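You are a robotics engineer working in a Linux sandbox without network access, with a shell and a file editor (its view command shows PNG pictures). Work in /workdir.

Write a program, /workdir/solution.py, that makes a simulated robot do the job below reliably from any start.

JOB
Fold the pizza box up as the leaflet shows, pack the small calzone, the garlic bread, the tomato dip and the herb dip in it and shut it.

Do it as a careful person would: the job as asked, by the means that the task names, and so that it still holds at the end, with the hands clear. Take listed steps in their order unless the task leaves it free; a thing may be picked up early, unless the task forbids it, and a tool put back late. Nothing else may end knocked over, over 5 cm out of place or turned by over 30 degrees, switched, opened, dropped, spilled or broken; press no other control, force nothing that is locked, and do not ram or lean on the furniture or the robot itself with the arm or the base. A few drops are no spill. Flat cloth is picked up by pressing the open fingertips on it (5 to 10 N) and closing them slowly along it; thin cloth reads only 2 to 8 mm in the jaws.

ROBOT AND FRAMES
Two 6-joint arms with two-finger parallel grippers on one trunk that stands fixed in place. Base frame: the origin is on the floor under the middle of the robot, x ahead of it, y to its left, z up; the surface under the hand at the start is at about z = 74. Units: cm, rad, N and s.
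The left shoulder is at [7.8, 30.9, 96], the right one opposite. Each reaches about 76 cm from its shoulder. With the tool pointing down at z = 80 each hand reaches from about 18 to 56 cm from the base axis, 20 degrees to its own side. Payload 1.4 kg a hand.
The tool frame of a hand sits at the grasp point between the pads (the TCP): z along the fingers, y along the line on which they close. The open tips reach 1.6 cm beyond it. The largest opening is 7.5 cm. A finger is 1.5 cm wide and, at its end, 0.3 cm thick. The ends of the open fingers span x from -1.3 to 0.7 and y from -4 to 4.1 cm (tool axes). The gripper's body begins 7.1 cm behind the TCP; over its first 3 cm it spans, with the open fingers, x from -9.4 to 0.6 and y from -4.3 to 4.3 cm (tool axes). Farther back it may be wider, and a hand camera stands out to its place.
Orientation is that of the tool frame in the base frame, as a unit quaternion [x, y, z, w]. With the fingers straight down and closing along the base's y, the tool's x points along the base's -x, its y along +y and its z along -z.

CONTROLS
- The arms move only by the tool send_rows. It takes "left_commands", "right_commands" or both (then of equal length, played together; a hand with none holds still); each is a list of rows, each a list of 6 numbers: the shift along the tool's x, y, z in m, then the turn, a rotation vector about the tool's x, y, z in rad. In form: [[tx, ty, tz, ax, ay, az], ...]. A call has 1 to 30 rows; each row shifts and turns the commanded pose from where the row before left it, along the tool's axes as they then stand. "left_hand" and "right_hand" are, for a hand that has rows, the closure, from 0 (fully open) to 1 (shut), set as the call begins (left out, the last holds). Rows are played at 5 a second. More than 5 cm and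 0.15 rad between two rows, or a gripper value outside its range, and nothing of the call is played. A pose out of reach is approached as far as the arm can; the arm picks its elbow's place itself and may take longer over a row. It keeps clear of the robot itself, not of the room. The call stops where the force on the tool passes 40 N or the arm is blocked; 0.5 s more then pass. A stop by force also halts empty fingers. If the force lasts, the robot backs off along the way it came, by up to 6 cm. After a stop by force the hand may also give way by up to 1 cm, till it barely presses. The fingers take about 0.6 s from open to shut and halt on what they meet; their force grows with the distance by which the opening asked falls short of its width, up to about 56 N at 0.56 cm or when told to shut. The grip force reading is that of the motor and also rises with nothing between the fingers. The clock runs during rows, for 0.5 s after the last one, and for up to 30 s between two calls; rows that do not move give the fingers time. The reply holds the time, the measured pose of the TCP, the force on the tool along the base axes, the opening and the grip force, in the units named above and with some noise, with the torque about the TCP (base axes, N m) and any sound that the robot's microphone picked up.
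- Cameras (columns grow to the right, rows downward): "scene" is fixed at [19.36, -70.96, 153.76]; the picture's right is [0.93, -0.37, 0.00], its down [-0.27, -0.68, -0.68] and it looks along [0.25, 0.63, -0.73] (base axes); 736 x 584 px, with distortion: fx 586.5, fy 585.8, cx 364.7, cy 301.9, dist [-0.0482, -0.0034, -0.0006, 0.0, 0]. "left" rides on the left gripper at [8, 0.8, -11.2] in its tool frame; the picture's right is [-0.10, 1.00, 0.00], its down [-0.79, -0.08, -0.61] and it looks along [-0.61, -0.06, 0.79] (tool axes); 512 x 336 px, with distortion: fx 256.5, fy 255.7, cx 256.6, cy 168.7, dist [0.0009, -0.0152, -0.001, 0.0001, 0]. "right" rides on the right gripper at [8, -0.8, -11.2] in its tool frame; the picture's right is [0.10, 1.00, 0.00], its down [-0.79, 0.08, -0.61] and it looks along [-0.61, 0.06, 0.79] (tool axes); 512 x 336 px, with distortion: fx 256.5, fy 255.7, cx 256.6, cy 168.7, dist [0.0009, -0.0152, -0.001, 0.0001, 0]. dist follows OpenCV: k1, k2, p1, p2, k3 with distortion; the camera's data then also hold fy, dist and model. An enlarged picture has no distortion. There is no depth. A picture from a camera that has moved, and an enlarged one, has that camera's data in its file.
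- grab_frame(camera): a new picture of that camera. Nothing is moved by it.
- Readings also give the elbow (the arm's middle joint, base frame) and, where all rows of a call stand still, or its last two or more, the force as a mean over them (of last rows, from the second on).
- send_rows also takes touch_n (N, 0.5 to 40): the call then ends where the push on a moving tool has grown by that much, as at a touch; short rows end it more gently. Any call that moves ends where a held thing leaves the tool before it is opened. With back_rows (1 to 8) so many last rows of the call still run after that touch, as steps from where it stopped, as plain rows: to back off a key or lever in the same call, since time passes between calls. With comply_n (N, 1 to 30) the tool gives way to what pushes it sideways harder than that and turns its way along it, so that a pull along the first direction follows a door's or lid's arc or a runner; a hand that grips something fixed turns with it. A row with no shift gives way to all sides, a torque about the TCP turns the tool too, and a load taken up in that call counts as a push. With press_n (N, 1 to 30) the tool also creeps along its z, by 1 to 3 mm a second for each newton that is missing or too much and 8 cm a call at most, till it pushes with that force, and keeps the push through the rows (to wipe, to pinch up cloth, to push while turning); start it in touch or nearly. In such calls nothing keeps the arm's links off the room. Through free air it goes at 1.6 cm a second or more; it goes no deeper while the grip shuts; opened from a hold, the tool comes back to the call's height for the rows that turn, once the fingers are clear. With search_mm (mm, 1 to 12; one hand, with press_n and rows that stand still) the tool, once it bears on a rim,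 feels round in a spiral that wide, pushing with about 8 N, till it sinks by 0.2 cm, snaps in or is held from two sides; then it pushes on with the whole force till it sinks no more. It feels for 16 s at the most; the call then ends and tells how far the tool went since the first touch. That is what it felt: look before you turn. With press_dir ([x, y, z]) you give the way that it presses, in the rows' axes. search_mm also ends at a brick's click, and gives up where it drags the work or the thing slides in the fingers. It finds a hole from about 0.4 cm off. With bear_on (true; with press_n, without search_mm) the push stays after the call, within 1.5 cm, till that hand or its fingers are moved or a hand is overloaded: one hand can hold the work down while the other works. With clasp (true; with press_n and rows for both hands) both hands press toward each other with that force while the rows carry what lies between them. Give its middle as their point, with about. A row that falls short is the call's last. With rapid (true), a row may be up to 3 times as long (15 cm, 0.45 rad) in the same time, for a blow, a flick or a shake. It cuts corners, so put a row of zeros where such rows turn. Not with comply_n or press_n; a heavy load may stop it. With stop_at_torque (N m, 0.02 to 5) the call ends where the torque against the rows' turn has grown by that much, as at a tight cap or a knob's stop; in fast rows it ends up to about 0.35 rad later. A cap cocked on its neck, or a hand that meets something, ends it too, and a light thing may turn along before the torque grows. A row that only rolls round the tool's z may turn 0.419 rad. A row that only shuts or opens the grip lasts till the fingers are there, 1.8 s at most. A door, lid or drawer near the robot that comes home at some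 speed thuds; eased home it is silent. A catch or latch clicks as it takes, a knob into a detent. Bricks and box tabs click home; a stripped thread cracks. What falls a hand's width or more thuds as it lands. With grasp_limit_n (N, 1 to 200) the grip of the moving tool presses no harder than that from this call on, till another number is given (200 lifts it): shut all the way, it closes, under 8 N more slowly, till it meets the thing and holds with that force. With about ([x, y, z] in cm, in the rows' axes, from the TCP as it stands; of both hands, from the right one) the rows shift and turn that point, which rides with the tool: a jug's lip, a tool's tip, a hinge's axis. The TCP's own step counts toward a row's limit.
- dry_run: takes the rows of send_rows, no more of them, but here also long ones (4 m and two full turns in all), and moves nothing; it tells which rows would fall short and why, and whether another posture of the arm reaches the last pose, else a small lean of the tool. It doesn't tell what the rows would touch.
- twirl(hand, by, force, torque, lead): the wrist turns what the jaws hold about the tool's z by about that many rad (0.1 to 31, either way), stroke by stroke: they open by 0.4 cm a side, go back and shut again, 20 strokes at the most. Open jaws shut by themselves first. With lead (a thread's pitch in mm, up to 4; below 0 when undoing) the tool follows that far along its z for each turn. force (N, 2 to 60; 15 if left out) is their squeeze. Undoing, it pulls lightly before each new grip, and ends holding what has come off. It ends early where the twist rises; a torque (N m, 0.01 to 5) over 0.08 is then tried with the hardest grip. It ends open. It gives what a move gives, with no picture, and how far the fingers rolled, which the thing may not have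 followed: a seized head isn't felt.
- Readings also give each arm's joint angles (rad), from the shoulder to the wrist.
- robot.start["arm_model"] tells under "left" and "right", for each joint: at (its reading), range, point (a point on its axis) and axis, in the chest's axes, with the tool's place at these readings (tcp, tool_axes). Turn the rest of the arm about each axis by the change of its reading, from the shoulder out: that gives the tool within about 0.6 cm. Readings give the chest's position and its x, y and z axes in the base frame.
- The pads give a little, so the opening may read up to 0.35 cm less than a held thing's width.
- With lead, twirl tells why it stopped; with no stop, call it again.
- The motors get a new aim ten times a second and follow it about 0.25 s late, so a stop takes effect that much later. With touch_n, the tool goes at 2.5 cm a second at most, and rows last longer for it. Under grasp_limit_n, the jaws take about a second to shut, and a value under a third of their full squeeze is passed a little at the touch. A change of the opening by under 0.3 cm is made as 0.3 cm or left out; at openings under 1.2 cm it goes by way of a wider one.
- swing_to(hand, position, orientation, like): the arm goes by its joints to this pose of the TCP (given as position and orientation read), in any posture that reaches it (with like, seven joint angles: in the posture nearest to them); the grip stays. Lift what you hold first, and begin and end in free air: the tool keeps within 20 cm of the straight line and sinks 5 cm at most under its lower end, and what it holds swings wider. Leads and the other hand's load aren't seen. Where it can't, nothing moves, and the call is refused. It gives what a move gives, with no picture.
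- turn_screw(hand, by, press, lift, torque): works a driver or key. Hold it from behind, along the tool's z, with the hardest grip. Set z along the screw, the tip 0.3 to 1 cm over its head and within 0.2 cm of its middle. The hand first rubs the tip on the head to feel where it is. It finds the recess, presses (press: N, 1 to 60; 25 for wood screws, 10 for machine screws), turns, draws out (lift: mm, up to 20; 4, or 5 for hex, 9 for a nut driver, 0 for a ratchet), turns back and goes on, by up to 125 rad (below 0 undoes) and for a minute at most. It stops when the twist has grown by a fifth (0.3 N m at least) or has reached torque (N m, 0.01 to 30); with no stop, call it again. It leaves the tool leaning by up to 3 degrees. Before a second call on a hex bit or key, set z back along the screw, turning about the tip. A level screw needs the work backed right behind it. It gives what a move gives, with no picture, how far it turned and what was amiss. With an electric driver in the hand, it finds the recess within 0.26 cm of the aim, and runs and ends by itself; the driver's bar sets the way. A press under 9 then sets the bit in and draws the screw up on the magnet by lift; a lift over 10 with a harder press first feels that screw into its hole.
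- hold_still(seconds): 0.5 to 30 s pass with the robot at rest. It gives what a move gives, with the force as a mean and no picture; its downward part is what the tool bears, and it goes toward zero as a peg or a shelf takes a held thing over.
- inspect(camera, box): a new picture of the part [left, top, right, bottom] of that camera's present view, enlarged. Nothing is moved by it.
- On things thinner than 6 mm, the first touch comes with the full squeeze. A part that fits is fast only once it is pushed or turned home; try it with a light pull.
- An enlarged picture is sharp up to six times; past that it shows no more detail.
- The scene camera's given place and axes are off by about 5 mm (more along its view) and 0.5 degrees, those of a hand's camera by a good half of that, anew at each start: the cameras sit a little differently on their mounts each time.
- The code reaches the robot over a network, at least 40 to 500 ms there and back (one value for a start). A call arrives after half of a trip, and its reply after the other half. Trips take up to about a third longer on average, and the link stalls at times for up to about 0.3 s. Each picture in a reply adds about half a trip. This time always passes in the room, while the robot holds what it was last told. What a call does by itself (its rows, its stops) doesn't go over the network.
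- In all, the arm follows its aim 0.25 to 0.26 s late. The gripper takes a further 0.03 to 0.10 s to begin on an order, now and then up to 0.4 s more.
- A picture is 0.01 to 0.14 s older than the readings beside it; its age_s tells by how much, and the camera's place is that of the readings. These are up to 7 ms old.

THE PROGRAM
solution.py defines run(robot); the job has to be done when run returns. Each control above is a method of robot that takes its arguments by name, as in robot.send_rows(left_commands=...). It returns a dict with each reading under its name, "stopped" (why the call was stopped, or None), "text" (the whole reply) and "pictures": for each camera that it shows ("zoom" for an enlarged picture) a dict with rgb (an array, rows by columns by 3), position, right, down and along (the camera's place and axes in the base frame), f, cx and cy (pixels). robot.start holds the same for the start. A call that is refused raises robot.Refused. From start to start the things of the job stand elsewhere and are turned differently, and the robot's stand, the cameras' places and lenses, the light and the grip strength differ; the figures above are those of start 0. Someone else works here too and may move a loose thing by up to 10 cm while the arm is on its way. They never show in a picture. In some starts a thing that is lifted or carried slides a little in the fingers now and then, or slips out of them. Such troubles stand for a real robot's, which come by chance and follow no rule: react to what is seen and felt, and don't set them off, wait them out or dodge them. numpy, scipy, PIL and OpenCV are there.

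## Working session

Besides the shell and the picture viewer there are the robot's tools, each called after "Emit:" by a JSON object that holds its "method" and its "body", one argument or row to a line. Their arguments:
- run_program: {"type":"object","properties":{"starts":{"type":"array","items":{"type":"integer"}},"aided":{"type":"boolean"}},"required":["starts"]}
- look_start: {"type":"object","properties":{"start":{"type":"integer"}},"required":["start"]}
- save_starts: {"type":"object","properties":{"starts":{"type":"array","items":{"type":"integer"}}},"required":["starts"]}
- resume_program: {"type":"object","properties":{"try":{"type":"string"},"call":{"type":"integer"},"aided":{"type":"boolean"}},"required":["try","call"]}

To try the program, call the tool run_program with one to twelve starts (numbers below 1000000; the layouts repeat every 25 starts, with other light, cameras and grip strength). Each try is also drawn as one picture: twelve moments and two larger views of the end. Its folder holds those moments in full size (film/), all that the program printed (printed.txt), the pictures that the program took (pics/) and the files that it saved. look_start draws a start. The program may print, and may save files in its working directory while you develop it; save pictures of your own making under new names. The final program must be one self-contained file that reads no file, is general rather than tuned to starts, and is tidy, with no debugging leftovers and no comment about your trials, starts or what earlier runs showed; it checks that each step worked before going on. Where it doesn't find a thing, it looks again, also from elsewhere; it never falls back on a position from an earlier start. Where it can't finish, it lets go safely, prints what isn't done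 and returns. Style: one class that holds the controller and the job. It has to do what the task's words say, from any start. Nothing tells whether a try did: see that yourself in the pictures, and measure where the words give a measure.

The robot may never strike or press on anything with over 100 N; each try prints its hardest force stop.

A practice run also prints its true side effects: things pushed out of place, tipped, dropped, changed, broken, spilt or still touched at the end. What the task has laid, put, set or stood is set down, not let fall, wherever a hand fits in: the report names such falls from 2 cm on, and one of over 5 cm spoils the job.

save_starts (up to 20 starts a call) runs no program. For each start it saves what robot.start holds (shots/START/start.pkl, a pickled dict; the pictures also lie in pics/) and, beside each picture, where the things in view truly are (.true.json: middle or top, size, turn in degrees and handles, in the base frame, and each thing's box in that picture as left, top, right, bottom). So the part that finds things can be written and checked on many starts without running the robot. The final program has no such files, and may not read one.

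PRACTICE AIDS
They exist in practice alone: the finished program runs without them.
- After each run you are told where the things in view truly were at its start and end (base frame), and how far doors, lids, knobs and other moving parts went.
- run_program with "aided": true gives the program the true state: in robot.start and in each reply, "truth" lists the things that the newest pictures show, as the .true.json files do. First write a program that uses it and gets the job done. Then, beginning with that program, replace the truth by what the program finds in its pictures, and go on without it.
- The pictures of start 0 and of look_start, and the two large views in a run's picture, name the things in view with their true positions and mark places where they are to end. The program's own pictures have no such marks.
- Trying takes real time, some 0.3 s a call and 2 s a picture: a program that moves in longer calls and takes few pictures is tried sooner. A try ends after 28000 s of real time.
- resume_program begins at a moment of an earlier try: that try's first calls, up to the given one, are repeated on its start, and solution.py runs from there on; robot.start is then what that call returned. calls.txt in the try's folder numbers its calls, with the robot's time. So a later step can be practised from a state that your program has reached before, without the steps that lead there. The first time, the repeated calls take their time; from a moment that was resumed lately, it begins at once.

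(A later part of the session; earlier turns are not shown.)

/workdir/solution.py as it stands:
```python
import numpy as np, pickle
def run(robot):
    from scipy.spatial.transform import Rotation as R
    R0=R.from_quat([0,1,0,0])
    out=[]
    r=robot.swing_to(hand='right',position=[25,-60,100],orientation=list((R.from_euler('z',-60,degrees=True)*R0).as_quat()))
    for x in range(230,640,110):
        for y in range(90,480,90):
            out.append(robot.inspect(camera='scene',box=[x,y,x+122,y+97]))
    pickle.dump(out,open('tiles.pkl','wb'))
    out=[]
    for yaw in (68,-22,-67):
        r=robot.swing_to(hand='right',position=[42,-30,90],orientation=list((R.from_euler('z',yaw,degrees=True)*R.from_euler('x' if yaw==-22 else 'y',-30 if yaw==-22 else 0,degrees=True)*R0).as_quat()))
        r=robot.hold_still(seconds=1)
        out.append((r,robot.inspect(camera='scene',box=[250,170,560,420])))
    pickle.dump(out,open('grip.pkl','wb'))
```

View /workdir/tmp/blank.jpg

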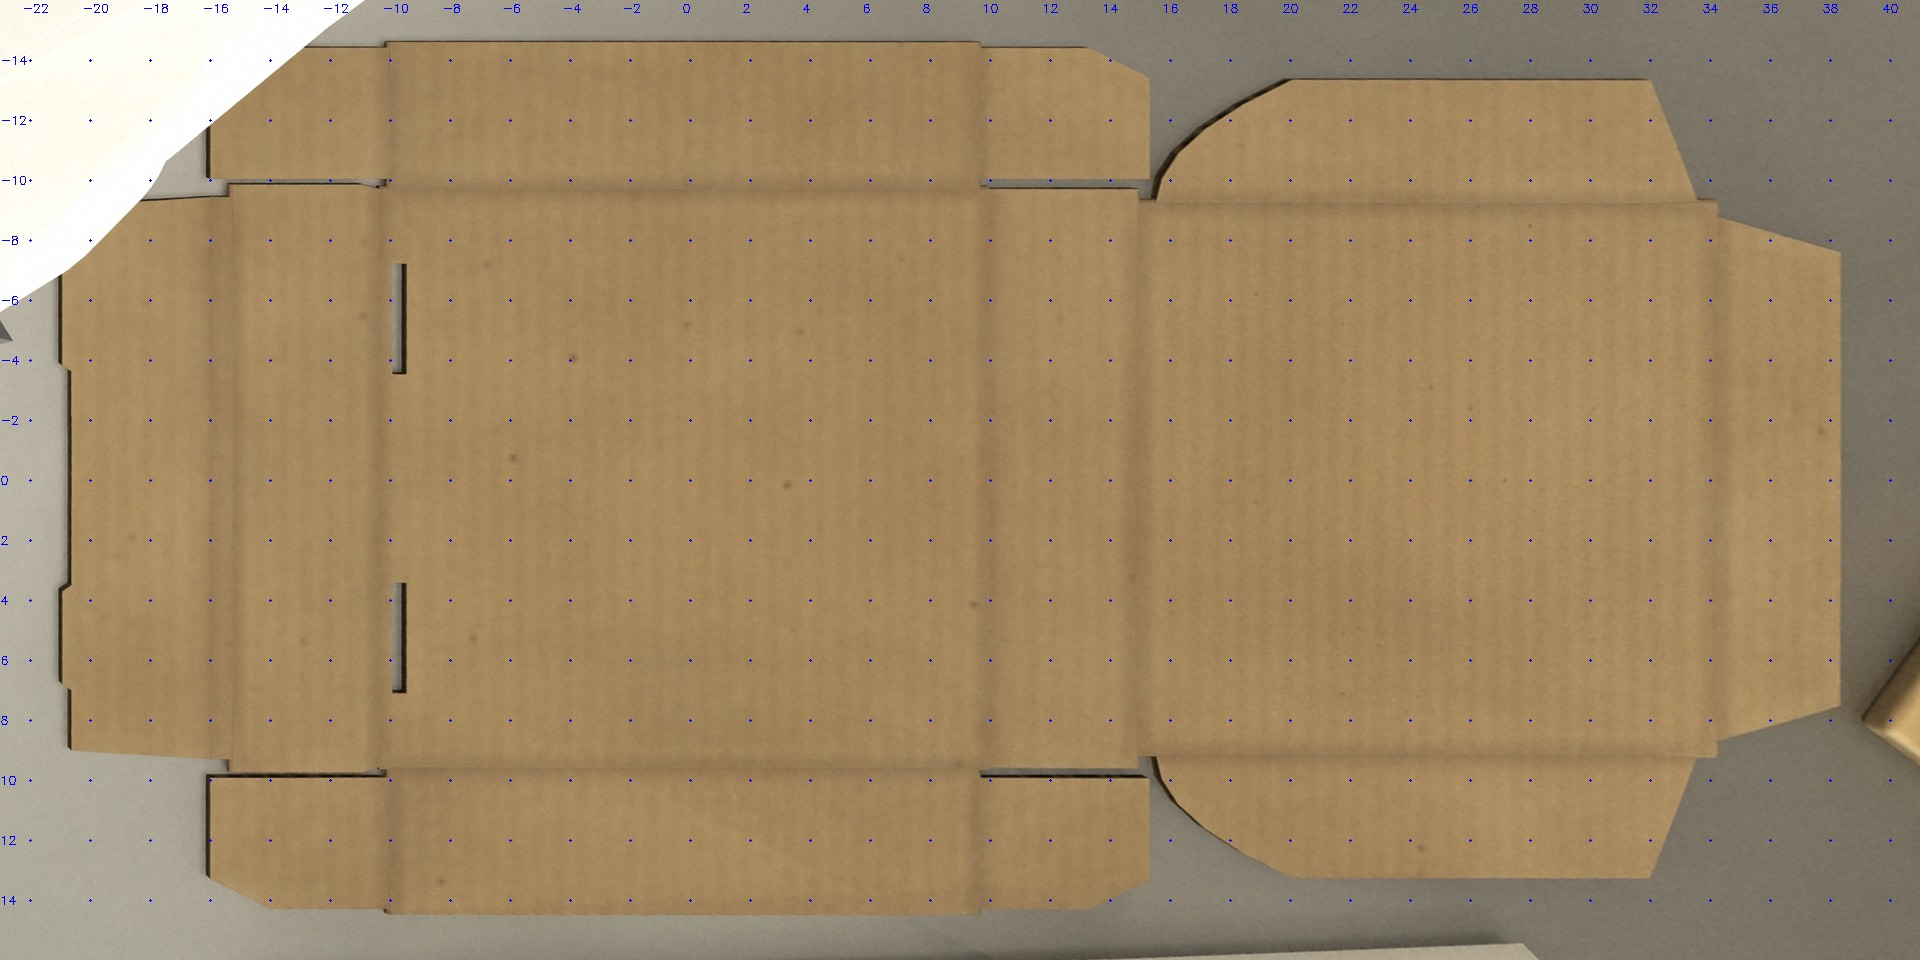

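View /workdir/tmp/leaf.jpg

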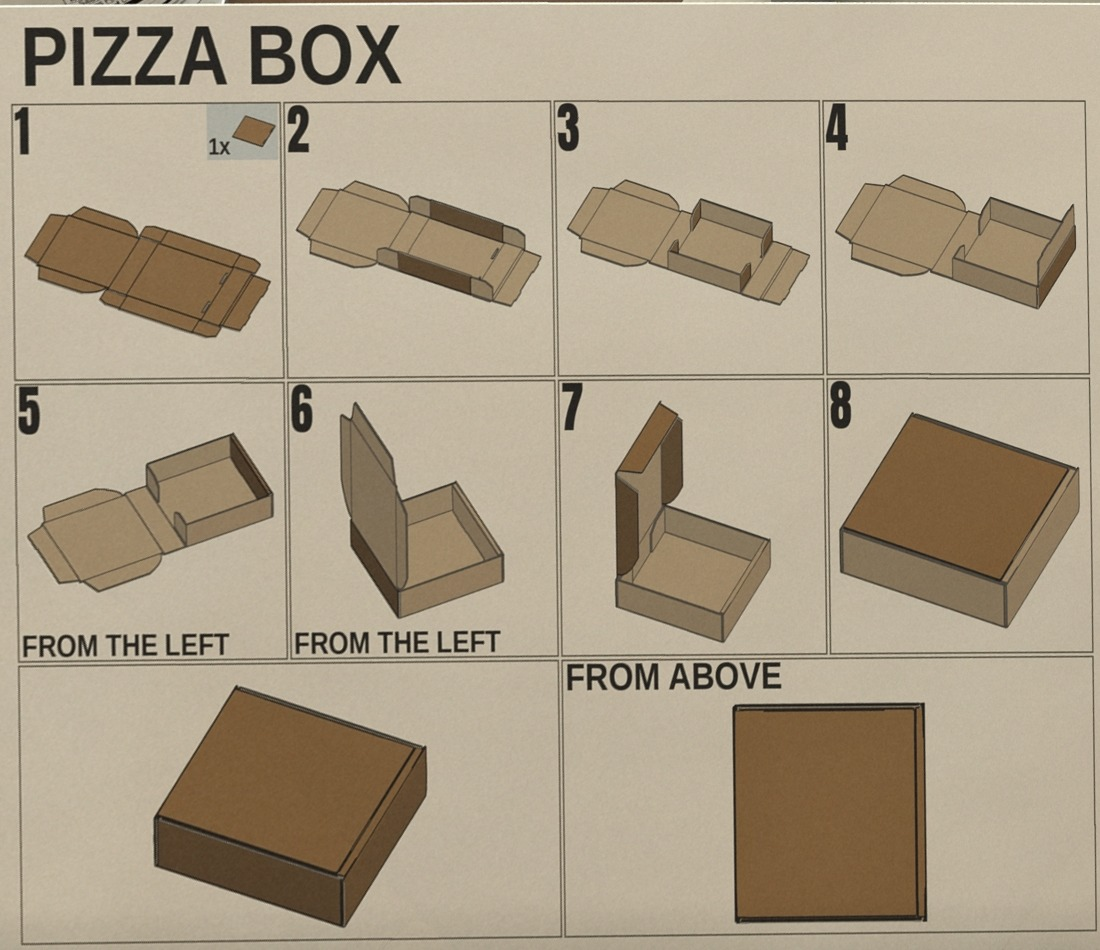

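View /workdir/tmp/m.jpg

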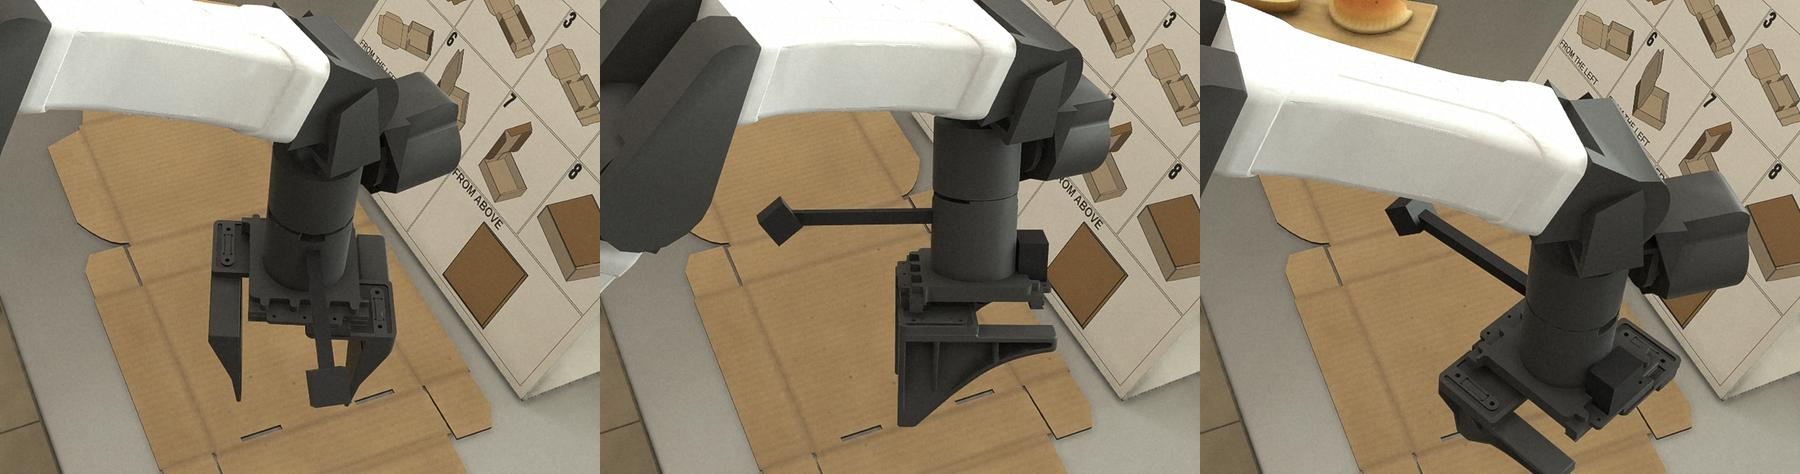

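```bash
cd /workdir; python3 - <<'E'
import json,numpy as np,collections
acc=collections.defaultdict(list)
poses={}
for s in range(25):
    th={}
    for c in ['scene','left','right']:
        for t in json.load(open(f'/workdir/shots/{s}/pics/000_{c}.true.json'))['things']: th[t['name']]=t
    c=np.array(th['pizza box']['centre'][:2])
    pts=[np.array(th[n][k][:2])-c for n in th if any(n.endswith(e) for e in('lid flap','inner wall','wall top','box lid','front wall','back wall')) for k in('centre','pivot')]
    u,sv,vt=np.linalg.svd(np.array(pts)); ey=vt[0]
    y0=np.radians(th['pizza box']['yaw'])
    if ey@[-np.sin(y0),np.cos(y0)]<0: ey=-ey
    ex=np.array([ey[1],-ey[0]])
    poses[s]=[c[0],c[1],float(np.arctan2(ex[1],ex[0]))]
    for n,t in th.items():
        if 'pivot' in t:
            acc[n].append([(np.array(t[k][:2])-c)@e for k in('pivot','centre') for e in(ex,ey)])
for n,v in acc.items(): print(n,len(v),np.mean(v,0).round(2),np.std(v,0).round(2))
json.dump(poses,open('dev/poses.json','w'))
E
python3 -c "
import numpy,scipy,cv2,PIL; print(numpy.__version__,scipy.__version__,cv2.__version__,PIL.__version__)
import importlib
for m in ['matplotlib','numba','sklearn','skimage']:
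    print(m, importlib.util.find_spec(m) is not None)"; which gcc
cat > dev/base0.py <<'E'
import numpy as np, pickle, cv2, time
from scipy.spatial.transform import Rotation as Rot
np.set_printoptions(precision=2,suppress=True,linewidth=200)
def rv(v): return cv2.Rodrigues(np.asarray(v,float))[0]
def logR(R): return Rot.from_matrix(R).as_rotvec()
def rz(d): return rv([0,0,np.radians(d)])
def ry(d): return rv([0,np.radians(d),0])
def rx(d): return rv([np.radians(d),0,0])
DOWN=np.diag([-1.,1,-1])
J=[0,1,3,4,5,6]
class Kin:
    def __init__(s,m,chest=(0,0,96.)):
        s.at=np.array(m['at'])[J]; s.rng=np.array(m['range'])[J]
        s.pt=np.array(m['point'])[J]+chest; s.ax=np.array(m['axis'])[J]; s.ax/=np.linalg.norm(s.ax,axis=1)[:,None]
        s.p0=np.array(m['tcp'])+chest; s.R0=Rot.from_matrix(np.array(m['tool_axes']).T).as_matrix()
    def fk(s,q,full=False):
        R=np.eye(3);t=np.zeros(3);A=[];P=[]
        for i in range(6):
            A.append(R@s.ax[i]);P.append(R@s.pt[i]+t)
            Ri=rv(s.ax[i]*(q[i]-s.at[i]))
            t=t+R@(s.pt[i]-Ri@s.pt[i]);R=R@Ri
        p=R@s.p0+t;R=R@s.R0
        if not full: return p,R
        A=np.array(A);P=np.array(P)
        return p,R,np.vstack([np.cross(A,p-P).T,A.T]),P
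    def ik(s,p,R,q=None,n=40):
        q=(s.at if q is None else np.array(q)).copy()
        W=np.array([1,1,1,20,20,20.])
        for i in range(n):
            pp,RR,Jm,_=s.fk(q,True)
            e=np.r_[p-pp,logR(R@RR.T)]*W
            if np.linalg.norm(e)<1e-3: break
            Jw=Jm*W[:,None]
            d=np.linalg.solve(Jw.T@Jw+0.5*np.eye(6),Jw.T@e)
            d*=min(1,0.5/np.abs(d).max())
            q=np.clip(q+d,s.rng[:,0],s.rng[:,1])
        return q,np.linalg.norm(e)
class Base:
    def __init__(s,robot):
        s.r=robot; s.last=robot.start; s.log=[]
        s.kin={h:Kin(robot.start['arm_model'][h]) for h in('left','right')}
        s.cmd={h:s.pose(h) for h in s.kin}
    def pose(s,h): return np.array(s.last[h+'_position']),Rot.from_quat(s.last[h+'_orientation']).as_matrix()
    def q(s,h): return np.array(s.last[h+'_joint angles'])[J]
    def note(s,r,kind):
        if 'left_position' in r: s.last=r
        s.log.append((kind,{h:(c[0].copy(),c[1].copy()) for h,c in s.cmd.items()},r))
        if r['stopped']: print('STOP',r['stopped'])
        return r
    def swing(s,h,p,R):
        r=s.r.swing_to(hand=h,position=[float(x) for x in p],orientation=Rot.from_matrix(R).as_quat().tolist())
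        s.cmd[h]=(np.array(p,float),R); return s.note(r,'swing')
    def path(s,h,poses,step=2.,astep=0.1,grip=None,still=0,**kw):
        seq=[];p,R=s.cmd[h]
        for (p1,R1) in poses:
            p1=np.array(p1,float); w=logR(R.T@R1)
            n=max(1,int(np.ceil(max(np.linalg.norm(p1-p)/step,np.linalg.norm(w)/astep))))
            seq+=[(p+(p1-p)*k/n,R@rv(w*k/n)) for k in range(1,n+1)];p,R=p1,R1
        seq+=[(p,R)]*still
        while seq:
            part,seq=seq[:30],seq[30:];rows=[];p,R=s.cmd[h]
            for p1,R1 in part:
                rows.append(np.r_[R.T@(p1-p)/100,logR(R.T@R1)].tolist());p,R=p1,R1
            a={h+'_commands':rows}
            if grip is not None: a[h+'_hand']=grip
            r=s.r.send_rows(**a,**kw); s.cmd[h]=(p,R); s.note(r,'rows')
            if r['stopped']: break
        return r
    def move(s,h,p,R=None,**kw): return s.path(h,[(p,s.cmd[h][1] if R is None else R)],**kw)
    def wait(s,t): return s.note(s.r.hold_still(seconds=t),'wait')
    def grab(s,c): return s.note(s.r.grab_frame(camera=c),'grab')
    def err(s,h,tag=''):
        qc,e=s.kin[h].ik(*s.cmd[h],s.q(h)); p,R=s.pose(h)
        print(tag,'t',s.last['time_s'],'p',p,'dp',p-s.cmd[h][0],'dq mrad',((s.q(h)-qc)*1000).round().astype(int),'F',s.last[h+'_wrist_force'],'e%.1f'%e if e>.01 else '')
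    def save(s): pickle.dump((s.r.start,s.log),open('log.pkl','wb'))
E
cat > dev/e1.py <<'E'
def run(robot):
    b=Base(robot)
    h='right'
    print(b.kin[h].fk(b.q(h)),b.pose(h))
    b.swing(h,[40,-14,90],DOWN); b.err(h,'swing')
    for i in range(3): b.wait(0.5); b.err(h,'wait')
    for ax in range(3):
        for d in [0.3]*5+[-0.3]*7:
            p=b.cmd[h][0].copy();p[ax]+=d
            b.move(h,p); b.err(h,'ax%d %.1f'%(ax,d))
    rng=np.random.default_rng(0)
    for h,oth,park in(('right','left',[30,50,100]),('left','right',[30,-55,100])):
        b.move(oth,park,DOWN,step=4)
        k=0
        while k<22:
            p=np.array([rng.uniform(32,54),rng.uniform(-35,15),rng.uniform(80,92)])
            R=rx(rng.uniform(-30,30))@ry(rng.uniform(-25,25))@rz(rng.uniform(-120,120))@DOWN
            q,e=b.kin[h].ik(p,R,b.q(h))
            if e>0.01 or (np.abs(q[:,None]-b.kin[h].rng)<0.08).any() or b.kin[h].fk(q,True)[3][:,0].max()>58: continue
            k+=1
            q0=b.kin[h].ik(*b.cmd[h],b.q(h))[0]
            ps=[b.kin[h].fk(q0+(q-q0)*t) for t in np.linspace(0,1,6)[1:]]
            ps=[(np.r_[a[:2],max(a[2],80)],c) for a,c in ps]
            b.path(h,ps,step=4,astep=0.14,still=3); b.err(h,h); b.grab(h)
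    b.save()
E
cat dev/base0.py dev/e1.py > solution.py
```

```text
pizza box left side 23 [-9.640e+00 -1.000e-02 -1.211e+01 -1.000e-02] [0.04 0.04 0.04 0.03]
pizza box left front ear 23 [-12.17  -9.82 -12.1  -12.76] [0.03 0.04 0.03 0.05]
pizza box left back ear 20 [-12.16   9.81 -12.09  12.56] [0.04 0.04 0.04 0.04]
pizza box lid flap 18 [-0.   34.36  0.   36.37] [0.03 0.03 0.03 0.04]
pizza box front wall 23 [-0.000e+00 -1.018e+01  1.000e-02 -1.263e+01] [0.04 0.04 0.04 0.03]
pizza box back wall 23 [1.000e-02 1.017e+01 1.000e-02 1.262e+01] [0.04 0.03 0.04 0.04]
pizza box wall top 21 [ 1.000e-02 -1.505e+01  1.000e-02 -1.542e+01] [0.04 0.04 0.04 0.04]
pizza box inner wall 23 [ 1.000e-02 -1.575e+01  1.000e-02 -1.816e+01] [0.04 0.04 0.03 0.04]
pizza box left lid wing 14 [ -9.2   24.72 -11.14  25.05] [0.05 0.03 0.03 0.05]
pizza box right side 11 [9.65e+00 0.00e+00 1.21e+01 1.00e-02] [0.04 0.04 0.04 0.04]
pizza box right front ear 11 [ 12.17  -9.83  12.11 -12.75] [0.03 0.04 0.04 0.04]
pizza box lid 11 [2.000e-02 1.504e+01 2.000e-02 2.472e+01] [0.03 0.03 0.03 0.04]
pizza box right lid wing 7 [ 9.2  24.73 11.13 25.07] [0.04 0.04 0.04 0.03]
pizza box right back ear 8 [12.19  9.84 12.11 12.56] [0.03 0.04 0.04 0.04]
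2.3.5 1.16.1 4.12.0 12.3.0
matplotlib False
numba False
sklearn False
skimage False
which: no gcc in (/usr/local/sbin:/usr/local/bin:/usr/sbin:/usr/bin:/sbin:/bin)
```

Emit:
{"method": "run_program", "body": {
  "starts": [0,25]
}}

```text
start 0: the program ran to its end; ended at 218 s after 130 calls; force stops 0; side effects: none; picture: runs/005_start0/film.png
truly, at the start (base frame, cm): pizza box middle [47.5, -14.2, 74.1], turned -1.0 degrees; small calzone middle [54.0, 33.8, 76.5], turned 142.0 degrees; pizza box inside top [47.5, -14.0, 74.3], turned -1.0 degrees; garlic bread middle [43.7, 42.0, 76.2], turned 142.0 degrees; tomato dip middle [33.7, -41.8, 75.5], turned -107.0 degrees; herb dip middle [56.1, -43.2, 75.5], turned 125.0 degrees; serving board middle [49.4, 37.6, 74.5], turned 52.0 degrees; pizza box left side middle [35.4, -13.9, 74.1], turned to 0.0 degrees (shut 90.0, open 0.0); pizza box left front ear middle [35.1, -26.7, 74.1], turned to -0.0 degrees (shut 90.0, open 0.0); pizza box left back ear middle [35.7, -1.3, 74.1], turned to 0.0 degrees (shut 90.0, open 0.0); pizza box lid flap middle [48.4, 22.2, 74.1], turned to 0.0 degrees (shut 90.0, open 0.0); pizza box front wall middle [47.2, -26.8, 74.1], turned to -0.0 degrees (shut 90.0, open 0.0); pizza box back wall middle [47.8, -1.6, 74.1], turned to -0.0 degrees (shut 90.0, open 0.0); pizza box wall top middle [47.1, -29.6, 74.1], turned to -0.0 degrees (shut 90.0, open 0.0); pizza box inner wall middle [47.1, -32.4, 74.1], turned to 0.0 degrees (shut 90.0, open 0.0); pizza box left lid wing middle [37.0, 11.1, 74.1], turned to 0.0 degrees (shut 90.0, open 0.0)
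truly, at the end (base frame, cm): pizza box middle [47.5, -14.2, 74.1], turned -1.0 degrees; small calzone middle [54.0, 33.8, 76.5], turned 142.0 degrees; pizza box inside top [47.5, -14.0, 74.3], turned -1.0 degrees; garlic bread middle [43.7, 42.0, 76.2], turned 142.0 degrees; tomato dip middle [33.7, -41.8, 75.5], turned -107.0 degrees; herb dip middle [56.1, -43.2, 75.5], turned 125.0 degrees; pizza box left lid wing middle [37.0, 11.1, 74.1], turned to 0.0 degrees (shut 90.0, open 0.0); pizza box lid middle [48.1, 10.5, 74.1], turned to 0.0 degrees (shut 90.0, open 0.0); pizza box left back ear middle [35.7, -1.3, 74.1], turned to 0.0 degrees (shut 90.0, open 0.0); pizza box lid flap middle [48.4, 22.2, 74.1], turned to 0.0 degrees (shut 90.0, open 0.0); pizza box back wall middle [47.8, -1.6, 74.1], turned to -0.0 degrees (shut 90.0, open 0.0); pizza box right lid wing middle [59.2, 10.6, 74.1], turned to 0.0 degrees (shut 90.0, open 0.0); serving board middle [49.4, 37.6, 74.5], turned 52.0 degrees; pizza box left side middle [35.4, -13.9, 74.1], turned to 0.0 degrees (shut 90.0, open 0.0); pizza box right back ear middle [59.9, -1.9, 74.1], turned to 0.0 degrees (shut 90.0, open 0.0); pizza box inner wall middle [47.1, -32.4, 74.1], turned to 0.0 degrees (shut 90.0, open 0.0)
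truly, parts that move: pizza box left side turns from 90 (shut) to 0 (open) degrees: 0 at the start, 0 to 0 on the way, 0 at the end; pizza box left front ear turns from 90 (shut) to 0 (open) degrees: -0 at the start, -0 to -0 on the way, -0 at the end; pizza box left back ear turns from 90 (shut) to 0 (open) degrees: 0 at the start, 0 to 0 on the way, 0 at the end; pizza box lid flap turns from 90 (shut) to 0 (open) degrees: 0 at the start, 0 to 0 on the way, 0 at the end; pizza box front wall turns from 90 (shut) to 0 (open) degrees: -0 at the start, -0 to -0 on the way, -0 at the end; pizza box back wall turns from 90 (shut) to 0 (open) degrees: -0 at the start, -0 to -0 on the way, -0 at the end; pizza box wall top turns from 90 (shut) to 0 (open) degrees: -0 at the start, -0 to -0 on the way, -0 at the end; pizza box inner wall turns from 90 (shut) to 0 (open) degrees: 0 at the start, 0 to 0 on the way, 0 at the end
 7 -18 -16] F [3.4, -0.1, -0.2] 
left t 143.5 p [48.66 -7.12 83.33] dp [-0.7   0.04  0.66] dq mrad [  3 -28  26   8 -18 -13] F [-1.6, 1.9, 0.1] 
left t 146.0 p [47.69 -2.49 85.57] dp [-0.08  0.21 -1.77] dq mrad [  4  47 -28  26  22  12] F [3.4, -1.2, 0.0] 
left t 148.7 p [41.03 14.91 90.3 ] dp [ 0.36  0.31 -0.78] dq mrad [ -1  19  -6 -14  19 -16] F [2.0, 1.0, 0.1] 
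left t 155.1 p [49.41 -5.38 86.33] dp [-0.67  0.37  0.61] dq mrad [ -2 -31  26  14 -14  17] F [-2.1, 2.7, 0.5] 
left t 158.6 p [37.35  2.23 86.57] dp [ 0.24 -0.21 -1.15] dq mrad [ -8  31 -10 -16 -21 -15] F [1.8, -2.5, 0.1] 
left t 162.2 p [46.97  3.07 82.06] dp [0.19 0.05 0.74] dq mrad [  5 -35  38 -27  21 -14] F [-4.5, 2.9, -0.6] 
left t 164.7 p [37.06 -0.32 86.7 ] dp [ 0.02 -0.09 -1.65] dq mrad [  9  36 -10 -18  20 -11] F [2.0, -2.2, -0.1] 
left t 170.2 p [36.04 -2.95 87.97] dp [-0.32  0.24 -1.5 ] dq mrad [ -4  46 -24  23 -18  17] F [2.1, -2.8, 0.0] 
left t 173.8 p [42.75  6.06 81.32] dp [-0.38  0.28 -1.28] dq mrad [  3  40 -19  22  16  13] F [2.8, -0.9, -0.3] 
left t 176.3 p [34.02  2.95 89.21] dp [ 0.54 -0.71 -0.64] dq mrad [ -5  32 -21 -20 -21 -14] F [1.6, -0.5, -0.4] 
left t 180.8 p [39.98 -6.19 87.02] dp [ 0.04 -0.04  0.69] dq mrad [  8 -31  22 -17  20 -14] F [-4.7, 3.6, 0.5] 
left t 183.4 p [41.42  3.78 84.7 ] dp [-0.25  0.1  -1.31] dq mrad [  6  39 -15  18  19  14] F [1.9, -1.8, 0.2] 
left t 186.9 p [ 40.19 -11.94  83.49] dp [-0.05 -0.6   0.89] dq mrad [  1 -25  17 -21 -17  13] F [-2.3, 3.9, 0.3] 
left t 190.5 p [32.45  0.86 86.74] dp [ 0.31 -0.2  -1.38] dq mrad [  6  37 -11 -20  17 -14] F [1.0, -2.4, -0.5] 
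left t 194.0 p [34.18 -1.3  78.85] dp [-0.36  0.24 -1.23] dq mrad [ 10  42 -24  27  22  12] F [2.6, -2.3, -0.1] 
left t 197.5 p [35.26  1.53 87.54] dp [ 0.1  -0.92 -0.48] dq mrad [  6  34 -23 -11 -22 -18] F [1.6, -2.7, 0.0] 
left t 200.1 p [38.62 11.94 80.91] dp [0.6  0.04 0.61] dq mrad [  1 -11 -19  19  17  11] F [-0.5, -0.2, 1.0] 
left t 203.7 p [50.93  9.67 81.48] dp [0.2  0.22 0.57] dq mrad [ -1 -27  28 -24  17  11] F [-4.0, 0.5, 0.2] 
left t 206.2 p [45.02  4.6  84.93] dp [ 0.34 -0.17  0.95] dq mrad [ -4 -16  -8   0 -17 -14] F [-3.7, 2.0, -0.4] 
left t 209.8 p [34.5  -3.91 82.17] dp [-0.24  0.28 -1.08] dq mrad [ -8  35 -18  21 -18 -16] F [2.1, -0.8, -0.4] 
left t 215.3 p [36.12  3.89 83.84] dp [ 0.1  -0.21  0.58] dq mrad [  7 -28  20 -22  18  16] F [-2.1, 1.3, -0.6] 
left t 217.8 p [32.97 14.32 89.38] dp [ 0.21 -0.03 -0.43] dq mrad [  7  25 -17   2  22  22] F [1.7, -0.8, 0.2]

start 25: the program ran to its end; ended at 212 s after 130 calls; force stops 0; side effects: none; picture: runs/005_start25/film.png
truly, at the start (base frame, cm): pizza box middle [47.5, -14.2, 74.1], turned -1.0 degrees; small calzone middle [54.0, 33.8, 76.5], turned 142.0 degrees; pizza box inside top [47.5, -14.0, 74.3], turned -1.0 degrees; garlic bread middle [43.7, 42.0, 76.2], turned 142.0 degrees; tomato dip middle [33.7, -41.8, 75.5], turned -107.0 degrees; herb dip middle [56.1, -43.2, 75.5], turned 125.0 degrees; pizza box left front ear middle [35.1, -26.7, 74.1], turned to -0.0 degrees (shut 90.0, open 0.0); serving board middle [49.4, 37.6, 74.5], turned 52.0 degrees; pizza box left side middle [35.4, -13.9, 74.1], turned to 0.0 degrees (shut 90.0, open 0.0); pizza box front wall middle [47.2, -26.8, 74.1], turned to -0.0 degrees (shut 90.0, open 0.0); pizza box wall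 top middle [47.1, -29.6, 74.1], turned to -0.0 degrees (shut 90.0, open 0.0); pizza box inner wall middle [47.1, -32.4, 74.1], turned to 0.0 degrees (shut 90.0, open 0.0); pizza box left back ear middle [35.7, -1.3, 74.1], turned to 0.0 degrees (shut 90.0, open 0.0); pizza box lid flap middle [48.4, 22.2, 74.1], turned to 0.0 degrees (shut 90.0, open 0.0); pizza box back wall middle [47.8, -1.6, 74.1], turned to -0.0 degrees (shut 90.0, open 0.0); pizza box right front ear middle [59.3, -27.2, 74.1], turned to -0.0 degrees (shut 90.0, open 0.0)
truly, at the end (base frame, cm): pizza box middle [47.5, -14.2, 74.1], turned -1.0 degrees; small calzone middle [54.0, 33.8, 76.5], turned 142.0 degrees; pizza box inside top [47.5, -14.0, 74.3], turned -1.0 degrees; garlic bread middle [43.7, 42.0, 76.2], turned 142.0 degrees; tomato dip middle [33.7, -41.8, 75.5], turned -107.0 degrees; herb dip middle [56.1, -43.2, 75.5], turned 125.0 degrees; pizza box left lid wing middle [37.0, 11.1, 74.1], turned to 0.0 degrees (shut 90.0, open 0.0); pizza box lid middle [48.1, 10.5, 74.1], turned to 0.0 degrees (shut 90.0, open 0.0); pizza box left back ear middle [35.7, -1.3, 74.1], turned to 0.0 degrees (shut 90.0, open 0.0); pizza box lid flap middle [48.4, 22.2, 74.1], turned to 0.0 degrees (shut 90.0, open 0.0); pizza box back wall middle [47.8, -1.6, 74.1], turned to -0.0 degrees (shut 90.0, open 0.0); pizza box right lid wing middle [59.2, 10.6, 74.1], turned to 0.0 degrees (shut 90.0, open 0.0); serving board middle [49.4, 37.6, 74.5], turned 52.0 degrees; pizza box left side middle [35.4, -13.9, 74.1], turned to 0.0 degrees (shut 90.0, open 0.0); pizza box right back ear middle [59.9, -1.9, 74.1], turned to 0.0 degrees (shut 90.0, open 0.0); pizza box inner wall middle [47.1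, -32.4, 74.1], turned to 0.0 degrees (shut 90.0, open 0.0)
truly, parts that move: pizza box left front ear turns from 90 (shut) to 0 (open) degrees: -0 at the start, -0 to -0 on the way, -0 at the end; pizza box left side turns from 90 (shut) to 0 (open) degrees: 0 at the start, 0 to 0 on the way, 0 at the end; pizza box front wall turns from 90 (shut) to 0 (open) degrees: -0 at the start, -0 to -0 on the way, -0 at the end; pizza box wall top turns from 90 (shut) to 0 (open) degrees: -0 at the start, -0 to -0 on the way, -0 at the end; pizza box inner wall turns from 90 (shut) to 0 (open) degrees: 0 at the start, 0 to 0 on the way, 0 at the end; pizza box left back ear turns from 90 (shut) to 0 (open) degrees: 0 at the start, 0 to 0 on the way, 0 at the end; pizza box lid flap turns from 90 (shut) to 0 (open) degrees: 0 at the start, 0 to 0 on the way, 0 at the end; pizza box back wall turns from 90 (shut) to 0 (open) degrees: -0 at the start, -0 to -0 on the way, -0 at the end
40 -16  23 -18 -18] F [1.7, 0.5, -0.3] 
left t 139.9 p [48.39 -7.   83.01] dp [-0.97  0.16  0.34] dq mrad [  4 -30  38   7 -19 -14] F [-2.2, 3.0, -0.6] 
left t 142.3 p [47.53 -2.23 85.64] dp [-0.24  0.47 -1.7 ] dq mrad [-1 33 -6 17 19 12] F [2.0, -1.3, -1.1] 
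left t 144.9 p [41.23 15.06 90.24] dp [ 0.56  0.46 -0.84] dq mrad [ -5  27 -16 -11  23 -22] F [2.4, -0.6, 0.1] 
left t 151.2 p [49.64 -5.49 86.29] dp [-0.44  0.26  0.57] dq mrad [ -3 -24  14  16 -16  14] F [-1.8, 1.9, -0.2] 
left t 154.6 p [37.43  2.14 86.4 ] dp [ 0.32 -0.3  -1.32] dq mrad [ -6  40 -16 -15 -20 -17] F [2.0, -2.0, 0.3] 
left t 158.1 p [47.04  3.1  82.14] dp [0.26 0.08 0.82] dq mrad [  3 -33  30 -20  19 -14] F [-4.0, 3.2, -0.5] 
left t 160.5 p [37.04 -0.36 86.68] dp [-0.   -0.13 -1.67] dq mrad [  9  30   0 -28  20  -8] F [3.3, -2.0, -0.8] 
left t 166.0 p [36.23 -3.05 87.93] dp [-0.13  0.14 -1.54] dq mrad [ -7  53 -35  27 -20  12] F [1.7, -2.8, 0.0] 
left t 169.4 p [42.64  6.07 81.2 ] dp [-0.49  0.29 -1.4 ] dq mrad [  6  40 -17  22  19  13] F [2.2, -2.2, -1.1] 
left t 171.8 p [33.95  3.21 89.45] dp [ 0.47 -0.45 -0.4 ] dq mrad [ -7  23 -19 -10 -21 -19] F [1.9, -2.1, -0.2] 
left t 176.3 p [40.01 -6.18 87.03] dp [ 0.07 -0.03  0.7 ] dq mrad [  6 -18   4  -3  18 -14] F [-3.7, 2.1, -0.8] 
left t 178.7 p [41.31  4.17 84.95] dp [-0.36  0.49 -1.06] dq mrad [ 1 25 -6 25 19 11] F [2.8, -0.6, 0.1] 
left t 182.2 p [ 40.11 -11.78  83.42] dp [-0.13 -0.44  0.82] dq mrad [ -1 -38  43 -31 -17  15] F [-3.5, 4.1, -0.5] 
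left t 185.7 p [32.62  0.89 86.74] dp [ 0.48 -0.17 -1.38] dq mrad [  1  40 -15 -20  17 -14] F [1.9, -2.7, 0.1] 
left t 189.1 p [34.14 -1.21 78.97] dp [-0.4   0.33 -1.11] dq mrad [  5  36 -19  24  15   9] F [2.7, -3.0, -0.7] 
left t 192.5 p [35.23  1.54 87.5 ] dp [ 0.07 -0.91 -0.52] dq mrad [  8  29 -15 -21 -17 -11] F [1.8, -2.3, 0.6] 
left t 194.9 p [38.1  12.02 80.88] dp [0.08 0.12 0.58] dq mrad [  3 -27   3  13  21  13] F [0.9, -0.3, 0.7] 
left t 198.4 p [50.86  9.69 81.63] dp [0.13 0.24 0.72] dq mrad [  0 -35  34 -25  19  13] F [-3.0, 1.2, 1.2] 
left t 200.8 p [44.83  4.5  84.95] dp [ 0.15 -0.27  0.97] dq mrad [ -1 -34  27 -19 -19 -10] F [-5.0, 1.9, -0.1] 
left t 204.3 p [34.53 -3.94 82.15] dp [-0.21  0.25 -1.1 ] dq mrad [ -8  37 -18  20 -19 -17] F [1.9, -1.9, -0.5] 
left t 209.7 p [36.2   3.93 83.97] dp [ 0.18 -0.17  0.71] dq mrad [  6 -20   3  -5  18  12] F [-2.5, 1.9, -0.1] 
left t 212.1 p [32.71 14.38 89.32] dp [-0.05  0.03 -0.49] dq mrad [  9  30 -19  12  22  20] F [2.2, -1.3, -0.2]
```

```bash
cd /workdir; ls runs; head -75 runs/005_start0/printed.txt
```

```text
003_start0
004_start0
005_start0
005_start25
(array([ 29.61, -15.2 , 102.4 ]), array([[-1.  , -0.01,  0.  ],
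       [-0.01,  1.  ,  0.02],
       [-0.  ,  0.02, -1.  ]])) (array([ 29.62, -15.17, 102.4 ]), array([[-1.  , -0.01,  0.01],
       [-0.01,  1.  ,  0.02],
       [-0.01,  0.02, -1.  ]]))
swing t 1.1 p [ 38.42 -14.23  89.87] dp [-1.58 -0.23 -0.13] dq mrad [  3 -12  35  28 -14  17] F [-2.0, -0.4, -1.4] 
wait t 2.4 p [ 38.95 -14.03  89.97] dp [-1.05 -0.03 -0.03] dq mrad [  3 -12  24  15 -14  12] F [-1.1, -0.8, -1.2] 
wait t 3.6 p [ 38.95 -14.03  89.97] dp [-1.05 -0.03 -0.03] dq mrad [  3 -12  24  15 -14  12] F [-2.1, -0.9, -0.6] 
wait t 4.7 p [ 38.95 -14.03  89.97] dp [-1.05 -0.03 -0.03] dq mrad [  3 -12  24  15 -14  12] F [-1.6, -1.3, 0.1] 
ax0 0.3 t 5.6 p [ 39.33 -13.9   90.26] dp [-0.97  0.1   0.26] dq mrad [  6 -23  30   8 -14  13] F [-2.2, -1.7, -0.2] 
ax0 0.3 t 6.5 p [ 39.86 -13.74  90.59] dp [-0.74  0.26  0.59] dq mrad [  7 -32  27   1 -14  12] F [-2.1, -1.1, -0.3] 
ax0 0.3 t 7.3 p [ 40.37 -13.67  90.55] dp [-0.53  0.33  0.55] dq mrad [  6 -29  25  -4 -14  13] F [-3.0, -1.3, 0.4] 
ax0 0.3 t 8.2 p [ 40.83 -13.54  90.58] dp [-0.37  0.46  0.58] dq mrad [  7 -29  21 -12 -14  14] F [-1.0, -1.0, -0.4] 
ax0 0.3 t 9.0 p [ 41.31 -13.5   90.57] dp [-0.19  0.5   0.57] dq mrad [  6 -28  20 -17 -14  13] F [-3.0, -0.5, -1.5] 
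ax0 -0.3 t 9.9 p [ 41.32 -13.49  90.57] dp [0.12 0.51 0.57] dq mrad [  5 -16   2 -12 -14  10] F [-0.6, -0.3, -0.5] 
ax0 -0.3 t 10.8 p [ 41.22 -13.52  90.48] dp [0.32 0.48 0.48] dq mrad [  2  -4 -12  -6 -14   7] F [0.9, 0.6, 0.0] 
ax0 -0.3 t 11.6 p [ 40.95 -13.61  90.27] dp [0.35 0.39 0.27] dq mrad [  0   5 -21   1 -14   5] F [1.8, 0.5, 0.8] 
ax0 -0.3 t 12.5 p [ 40.29 -13.84  89.73] dp [-0.01  0.16 -0.27] dq mrad [ -3  17 -11   8 -14   2] F [1.7, 1.0, 0.5] 
ax0 -0.3 t 13.4 p [ 39.82 -13.94  89.43] dp [-0.18  0.06 -0.57] dq mrad [ -2  26 -14  15 -14   1] F [2.1, 0.7, 0.4] 
ax0 -0.3 t 14.3 p [ 39.39 -14.04  89.08] dp [-0.31 -0.04 -0.92] dq mrad [ -4  38 -14  20 -14  -2] F [3.1, 1.5, -0.1] 
ax0 -0.3 t 15.1 p [ 39.13 -14.14  89.19] dp [-0.27 -0.14 -0.81] dq mrad [ -7  35 -13  20 -14  -4] F [3.3, 0.2, -0.4] 
ax1 0.3 t 16.0 p [ 39.12 -14.01  89.17] dp [-0.28 -0.31 -0.83] dq mrad [ -9  30  -5  15 -14 -11] F [1.8, 0.8, -0.7] 
ax1 0.3 t 16.9 p [ 38.98 -13.66  89.18] dp [-0.42 -0.26 -0.82] dq mrad [ -7  25   1  12 -14 -13] F [1.7, 0.1, -1.1] 
ax1 0.3 t 17.7 p [ 38.92 -13.52  89.16] dp [-0.48 -0.42 -0.84] dq mrad [-11  20   9  10 -14 -14] F [-0.3, -0.3, -0.4] 
ax1 0.3 t 18.6 p [ 38.8  -13.28  89.15] dp [-0.6  -0.48 -0.85] dq mrad [-10  15  17   7 -14 -15] F [-0.3, -0.4, -0.6] 
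ax1 0.3 t 19.5 p [ 38.72 -12.97  89.2 ] dp [-0.68 -0.47 -0.8 ] dq mrad [-10  12  23   6 -14 -15] F [-1.4, -0.2, -0.9] 
ax1 -0.3 t 20.4 p [ 38.73 -12.98  89.2 ] dp [-0.67 -0.18 -0.8 ] dq mrad [ -3  15  15   7 -14  -6] F [-0.9, -0.3, 0.8] 
ax1 -0.3 t 21.2 p [ 38.78 -13.09  89.2 ] dp [-0.62  0.01 -0.8 ] dq mrad [  0  20   7  10 -14   0] F [0.9, 0.5, -0.4] 
ax1 -0.3 t 22.1 p [ 38.83 -13.19  89.2 ] dp [-0.57  0.21 -0.8 ] dq mrad [  5  25  -1  12 -14   5] F [1.1, 1.2, -0.7] 
ax1 -0.3 t 23.2 p [ 38.9  -13.31  89.2 ] dp [-0.5   0.39 -0.8 ] dq mrad [  8  30  -9  15 -14  12] F [1.8, 0.9, 0.0] 
ax1 -0.3 t 24.0 p [ 39.   -13.54  89.21] dp [-0.4   0.46 -0.79] dq mrad [  7  35 -15  18 -14  15] F [2.5, 1.6, 0.7] 
ax1 -0.3 t 24.9 p [ 39.04 -13.94  89.11] dp [-0.36  0.36 -0.89] dq mrad [  4  38 -17  19 -14  13] F [3.7, 1.8, -0.9] 
ax1 -0.3 t 25.8 p [ 39.   -14.24  89.08] dp [-0.4   0.36 -0.92] dq mrad [  6  37 -15  18 -14  13] F [3.3, 2.0, -0.2] 
ax2 0.3 t 26.6 p [ 38.99 -14.24  89.23] dp [-0.41  0.36 -1.07] dq mrad [  6  36  -4   7 -14  11] F [1.8, 1.4, -0.6] 
ax2 0.3 t 27.5 p [ 39.01 -14.27  89.34] dp [-0.39  0.33 -1.26] dq mrad [  6  34   5  -4 -14  11] F [2.0, 1.4, -0.4] 
ax2 0.3 t 28.4 p [ 39.   -14.26  89.38] dp [-0.4   0.34 -1.52] dq mrad [  6  34  14 -14 -14  11] F [1.0, 0.5, -1.0] 
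ax2 0.3 t 29.3 p [ 38.97 -14.27  89.43] dp [-0.43  0.33 -1.77] dq mrad [  6  36  21 -21 -14  11] F [-0.1, 1.6, -1.8] 
ax2 0.3 t 30.2 p [ 39.01 -14.25  89.74] dp [-0.39  0.35 -1.76] dq mrad [  6  34  24 -25 -14  11] F [0.3, 0.9, 0.0] 
ax2 -0.3 t 31.0 p [ 39.   -14.25  89.73] dp [-0.4   0.35 -1.47] dq mrad [  6  33  14 -14 -14  11] F [0.7, 0.2, -0.6] 
ax2 -0.3 t 31.9 p [ 39.03 -14.23  89.72] dp [-0.37  0.37 -1.18] dq mrad [  6  31   7  -5 -14  11] F [1.4, 0.2, -1.2] 
ax2 -0.3 t 32.8 p [ 39.06 -14.22  89.7 ] dp [-0.34  0.38 -0.9 ] dq mrad [  6  29  -2   4 -14  11] F [2.5, 1.3, -0.5] 
ax2 -0.3 t 33.7 p [ 39.06 -14.22  89.65] dp [-0.34  0.38 -0.65] dq mrad [  6  27 -11  14 -14  11] F [2.9, 1.3, 0.5] 
ax2 -0.3 t 34.6 p [ 38.98 -14.25  89.48] dp [-0.42  0.35 -0.52] dq mrad [  6  25 -12  18 -14  11] F [2.3, 1.5, -0.4] 
ax2 -0.3 t 35.4 p [ 39.01 -14.23  89.29] dp [-0.39  0.37 -0.41] dq mrad [  6  23 -14  20 -14  11] F [2.1, 1.0, 0.6] 
ax2 -0.3 t 36.3 p [ 38.96 -14.26  88.97] dp [-0.44  0.34 -0.43] dq mrad [  6  21 -11  19 -14  11] F [2.2, 1.1, 0.6] 
right t 40.6 p [ 38.72 -13.55  80.61] dp [0.13 0.32 0.27] dq mrad [ -5 -26  20 -25 -21  10] F [-2.9, -1.7, 0.9] 
right t 45.1 p [ 46.51 -15.71  80.28] dp [-0.64 -0.16 -1.34] dq mrad [  6  40 -15  21  15 -14] F [3.1, 0.6, -0.7] 
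right t 48.7 p [ 44.75 -18.48  83.62] dp [-0.32 -0.38 -1.08] dq mrad [ -1  33 -13  19  21  15] F [2.8, 0.8, -0.2] 
right t 54.2 p [ 39.1  -27.43  84.62] dp [-0.29  0.06 -0.78] dq mrad [  5  31 -17  26  16 -15] F [2.4, -1.5, -0.2] 
right t 59.7 p [ 40.81 -25.    81.49] dp [-0.09  0.07  0.4 ] dq mrad [ -6 -22  15  -8 -17  16] F [-2.3, -1.3, 1.1] 
right t 63.2 p [40.57  0.84 88.97] dp [-0.55 -0.88  0.44] dq mrad [  0 -32  25  21  16 -10] F [-1.7, -1.6, 0.9] 
right t 67.8 p [ 40.17 -12.77  91.18] dp [ 0.6   0.72 -0.41] dq mrad [  8  30 -20 -19 -13 -12] F [1.3, 1.5, 0.4] 
right t 73.3 p [41.29 10.2  81.47] dp [ 0.35 -0.3   0.95] dq mrad [ -4 -32  25 -11  18  12] F [-2.3, -2.6, 0.2] 
right t 76.8 p [ 31.72 -16.84  80.45] dp [-0.5  -0.09 -0.49] dq mrad [  0  25 -10  24 -15 -15] F [1.6, 0.7, -0.8] 
right t 82.4 p [51.33 -9.48 84.74] dp [-0.06 -0.02  0.61] dq mrad [  5 -30  27 -25  17 -14] F [-3.2, -0.1, -0.4] 
right t 86.9 p [40.67 11.09 87.89] dp [-0.03  0.58  1.15] dq mrad [  1 -31  19 -21 -15  18] F [-1.9, -0.6, 0.5] 
right t 91.2 p [ 43.15 -30.85  90.97] dp [-0.37 -0.3  -0.81] dq mrad [-2 26 -7 17 14 12] F [1.8, 0.4, 0.2] 
right t 95.7 p [ 36.41 -16.12  81.42] dp [ 0.51 -0.52  0.67] dq mrad [-11 -19 -11  18  15 -19] F [1.3, -0.3, 1.4] 
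right t 99.2 p [ 33.15 -31.58  89.23] dp [-0.47 -0.1  -1.2 ] dq mrad [  5  26  20 -19  19 -16] F [0.8, 0.6, -1.4] 
right t 104.8 p [ 46.88 -18.96  89.04] dp [0.06 0.14 0.51] dq mrad [ -3 -30  27 -27 -13  14] F [-3.0, -1.1, -0.9] 
right t 108.3 p [33.9  -6.76 81.48] dp [-0.14 -0.7  -0.89] dq mrad [-3 31 -9 17 23 18] F [2.8, 1.5, -0.6] 
right t 113.8 p [46.38 11.21 81.98] dp [-0.03  0.53  1.2 ] dq mrad [  6 -34  25 -26  -3 -14] F [-3.3, -2.3, -1.3] 
right t 118.3 p [ 50.51 -13.9   89.41] dp [-0.05 -0.11 -2.35] dq mrad [  2  42  14 -22  15  14] F [0.9, 0.7, -0.4] 
right t 120.9 p [ 51.7  -11.23  88.71] dp [-0.4  -0.04 -1.66] dq mrad [ -3  36  -1  10 -18 -12] F [4.7, 1.2, 0.6] 
right t 125.4 p [ 44.03 -29.96  83.57] dp [-0.53  0.35 -1.13] dq mrad [  3  36 -10  15 -21 -11] F [3.2, 0.5, 0.0] 
right t 129.9 p [41.38 -6.16 82.23] dp [ 0.06 -0.47  0.76] dq mrad [ -4 -20   1  18  21  14] F [-0.9, -0.6, 0.6] 
right t 135.0 p [ 46.68 -18.24  80.88] dp [-0.64  0.36 -1.22] dq mrad [  5  36  -6   7 -18 -16] F [3.4, -0.1, -0.2] 
left t 143.5 p [48.66 -7.12 83.33] dp [-0.7   0.04  0.66] dq mrad [  3 -28  26   8 -18 -13] F [-1.6, 1.9, 0.1] 
left t 146.0 p [47.69 -2.49 85.57] dp [-0.08  0.21 -1.77] dq mrad [  4  47 -28  26  22  12] F [3.4, -1.2, 0.0] 
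left t 148.7 p [41.03 14.91 90.3 ] dp [ 0.36  0.31 -0.78] dq mrad [ -1  19  -6 -14  19 -16] F [2.0, 1.0, 0.1] 
left t 155.1 p [49.41 -5.38 86.33] dp [-0.67  0.37  0.61] dq mrad [ -2 -31  26  14 -14  17] F [-2.1, 2.7, 0.5] 
left t 158.6 p [37.35  2.23 86.57] dp [ 0.24 -0.21 -1.15] dq mrad [ -8  31 -10 -16 -21 -15] F [1.8, -2.5, 0.1] 
left t 162.2 p [46.97  3.07 82.06] dp [0.19 0.05 0.74] dq mrad [  5 -35  38 -27  21 -14] F [-4.5, 2.9, -0.6] 
left t 164.7 p [37.06 -0.32 86.7 ] dp [ 0.02 -0.09 -1.65] dq mrad [  9  36 -10 -18  20 -11] F [2.0, -2.2, -0.1] 
left t 170.2 p [36.04 -2.95 87.97] dp [-0.32  0.24 -1.5 ] dq mrad [ -4  46 -24  23 -18  17] F [2.1, -2.8, 0.0] 
```

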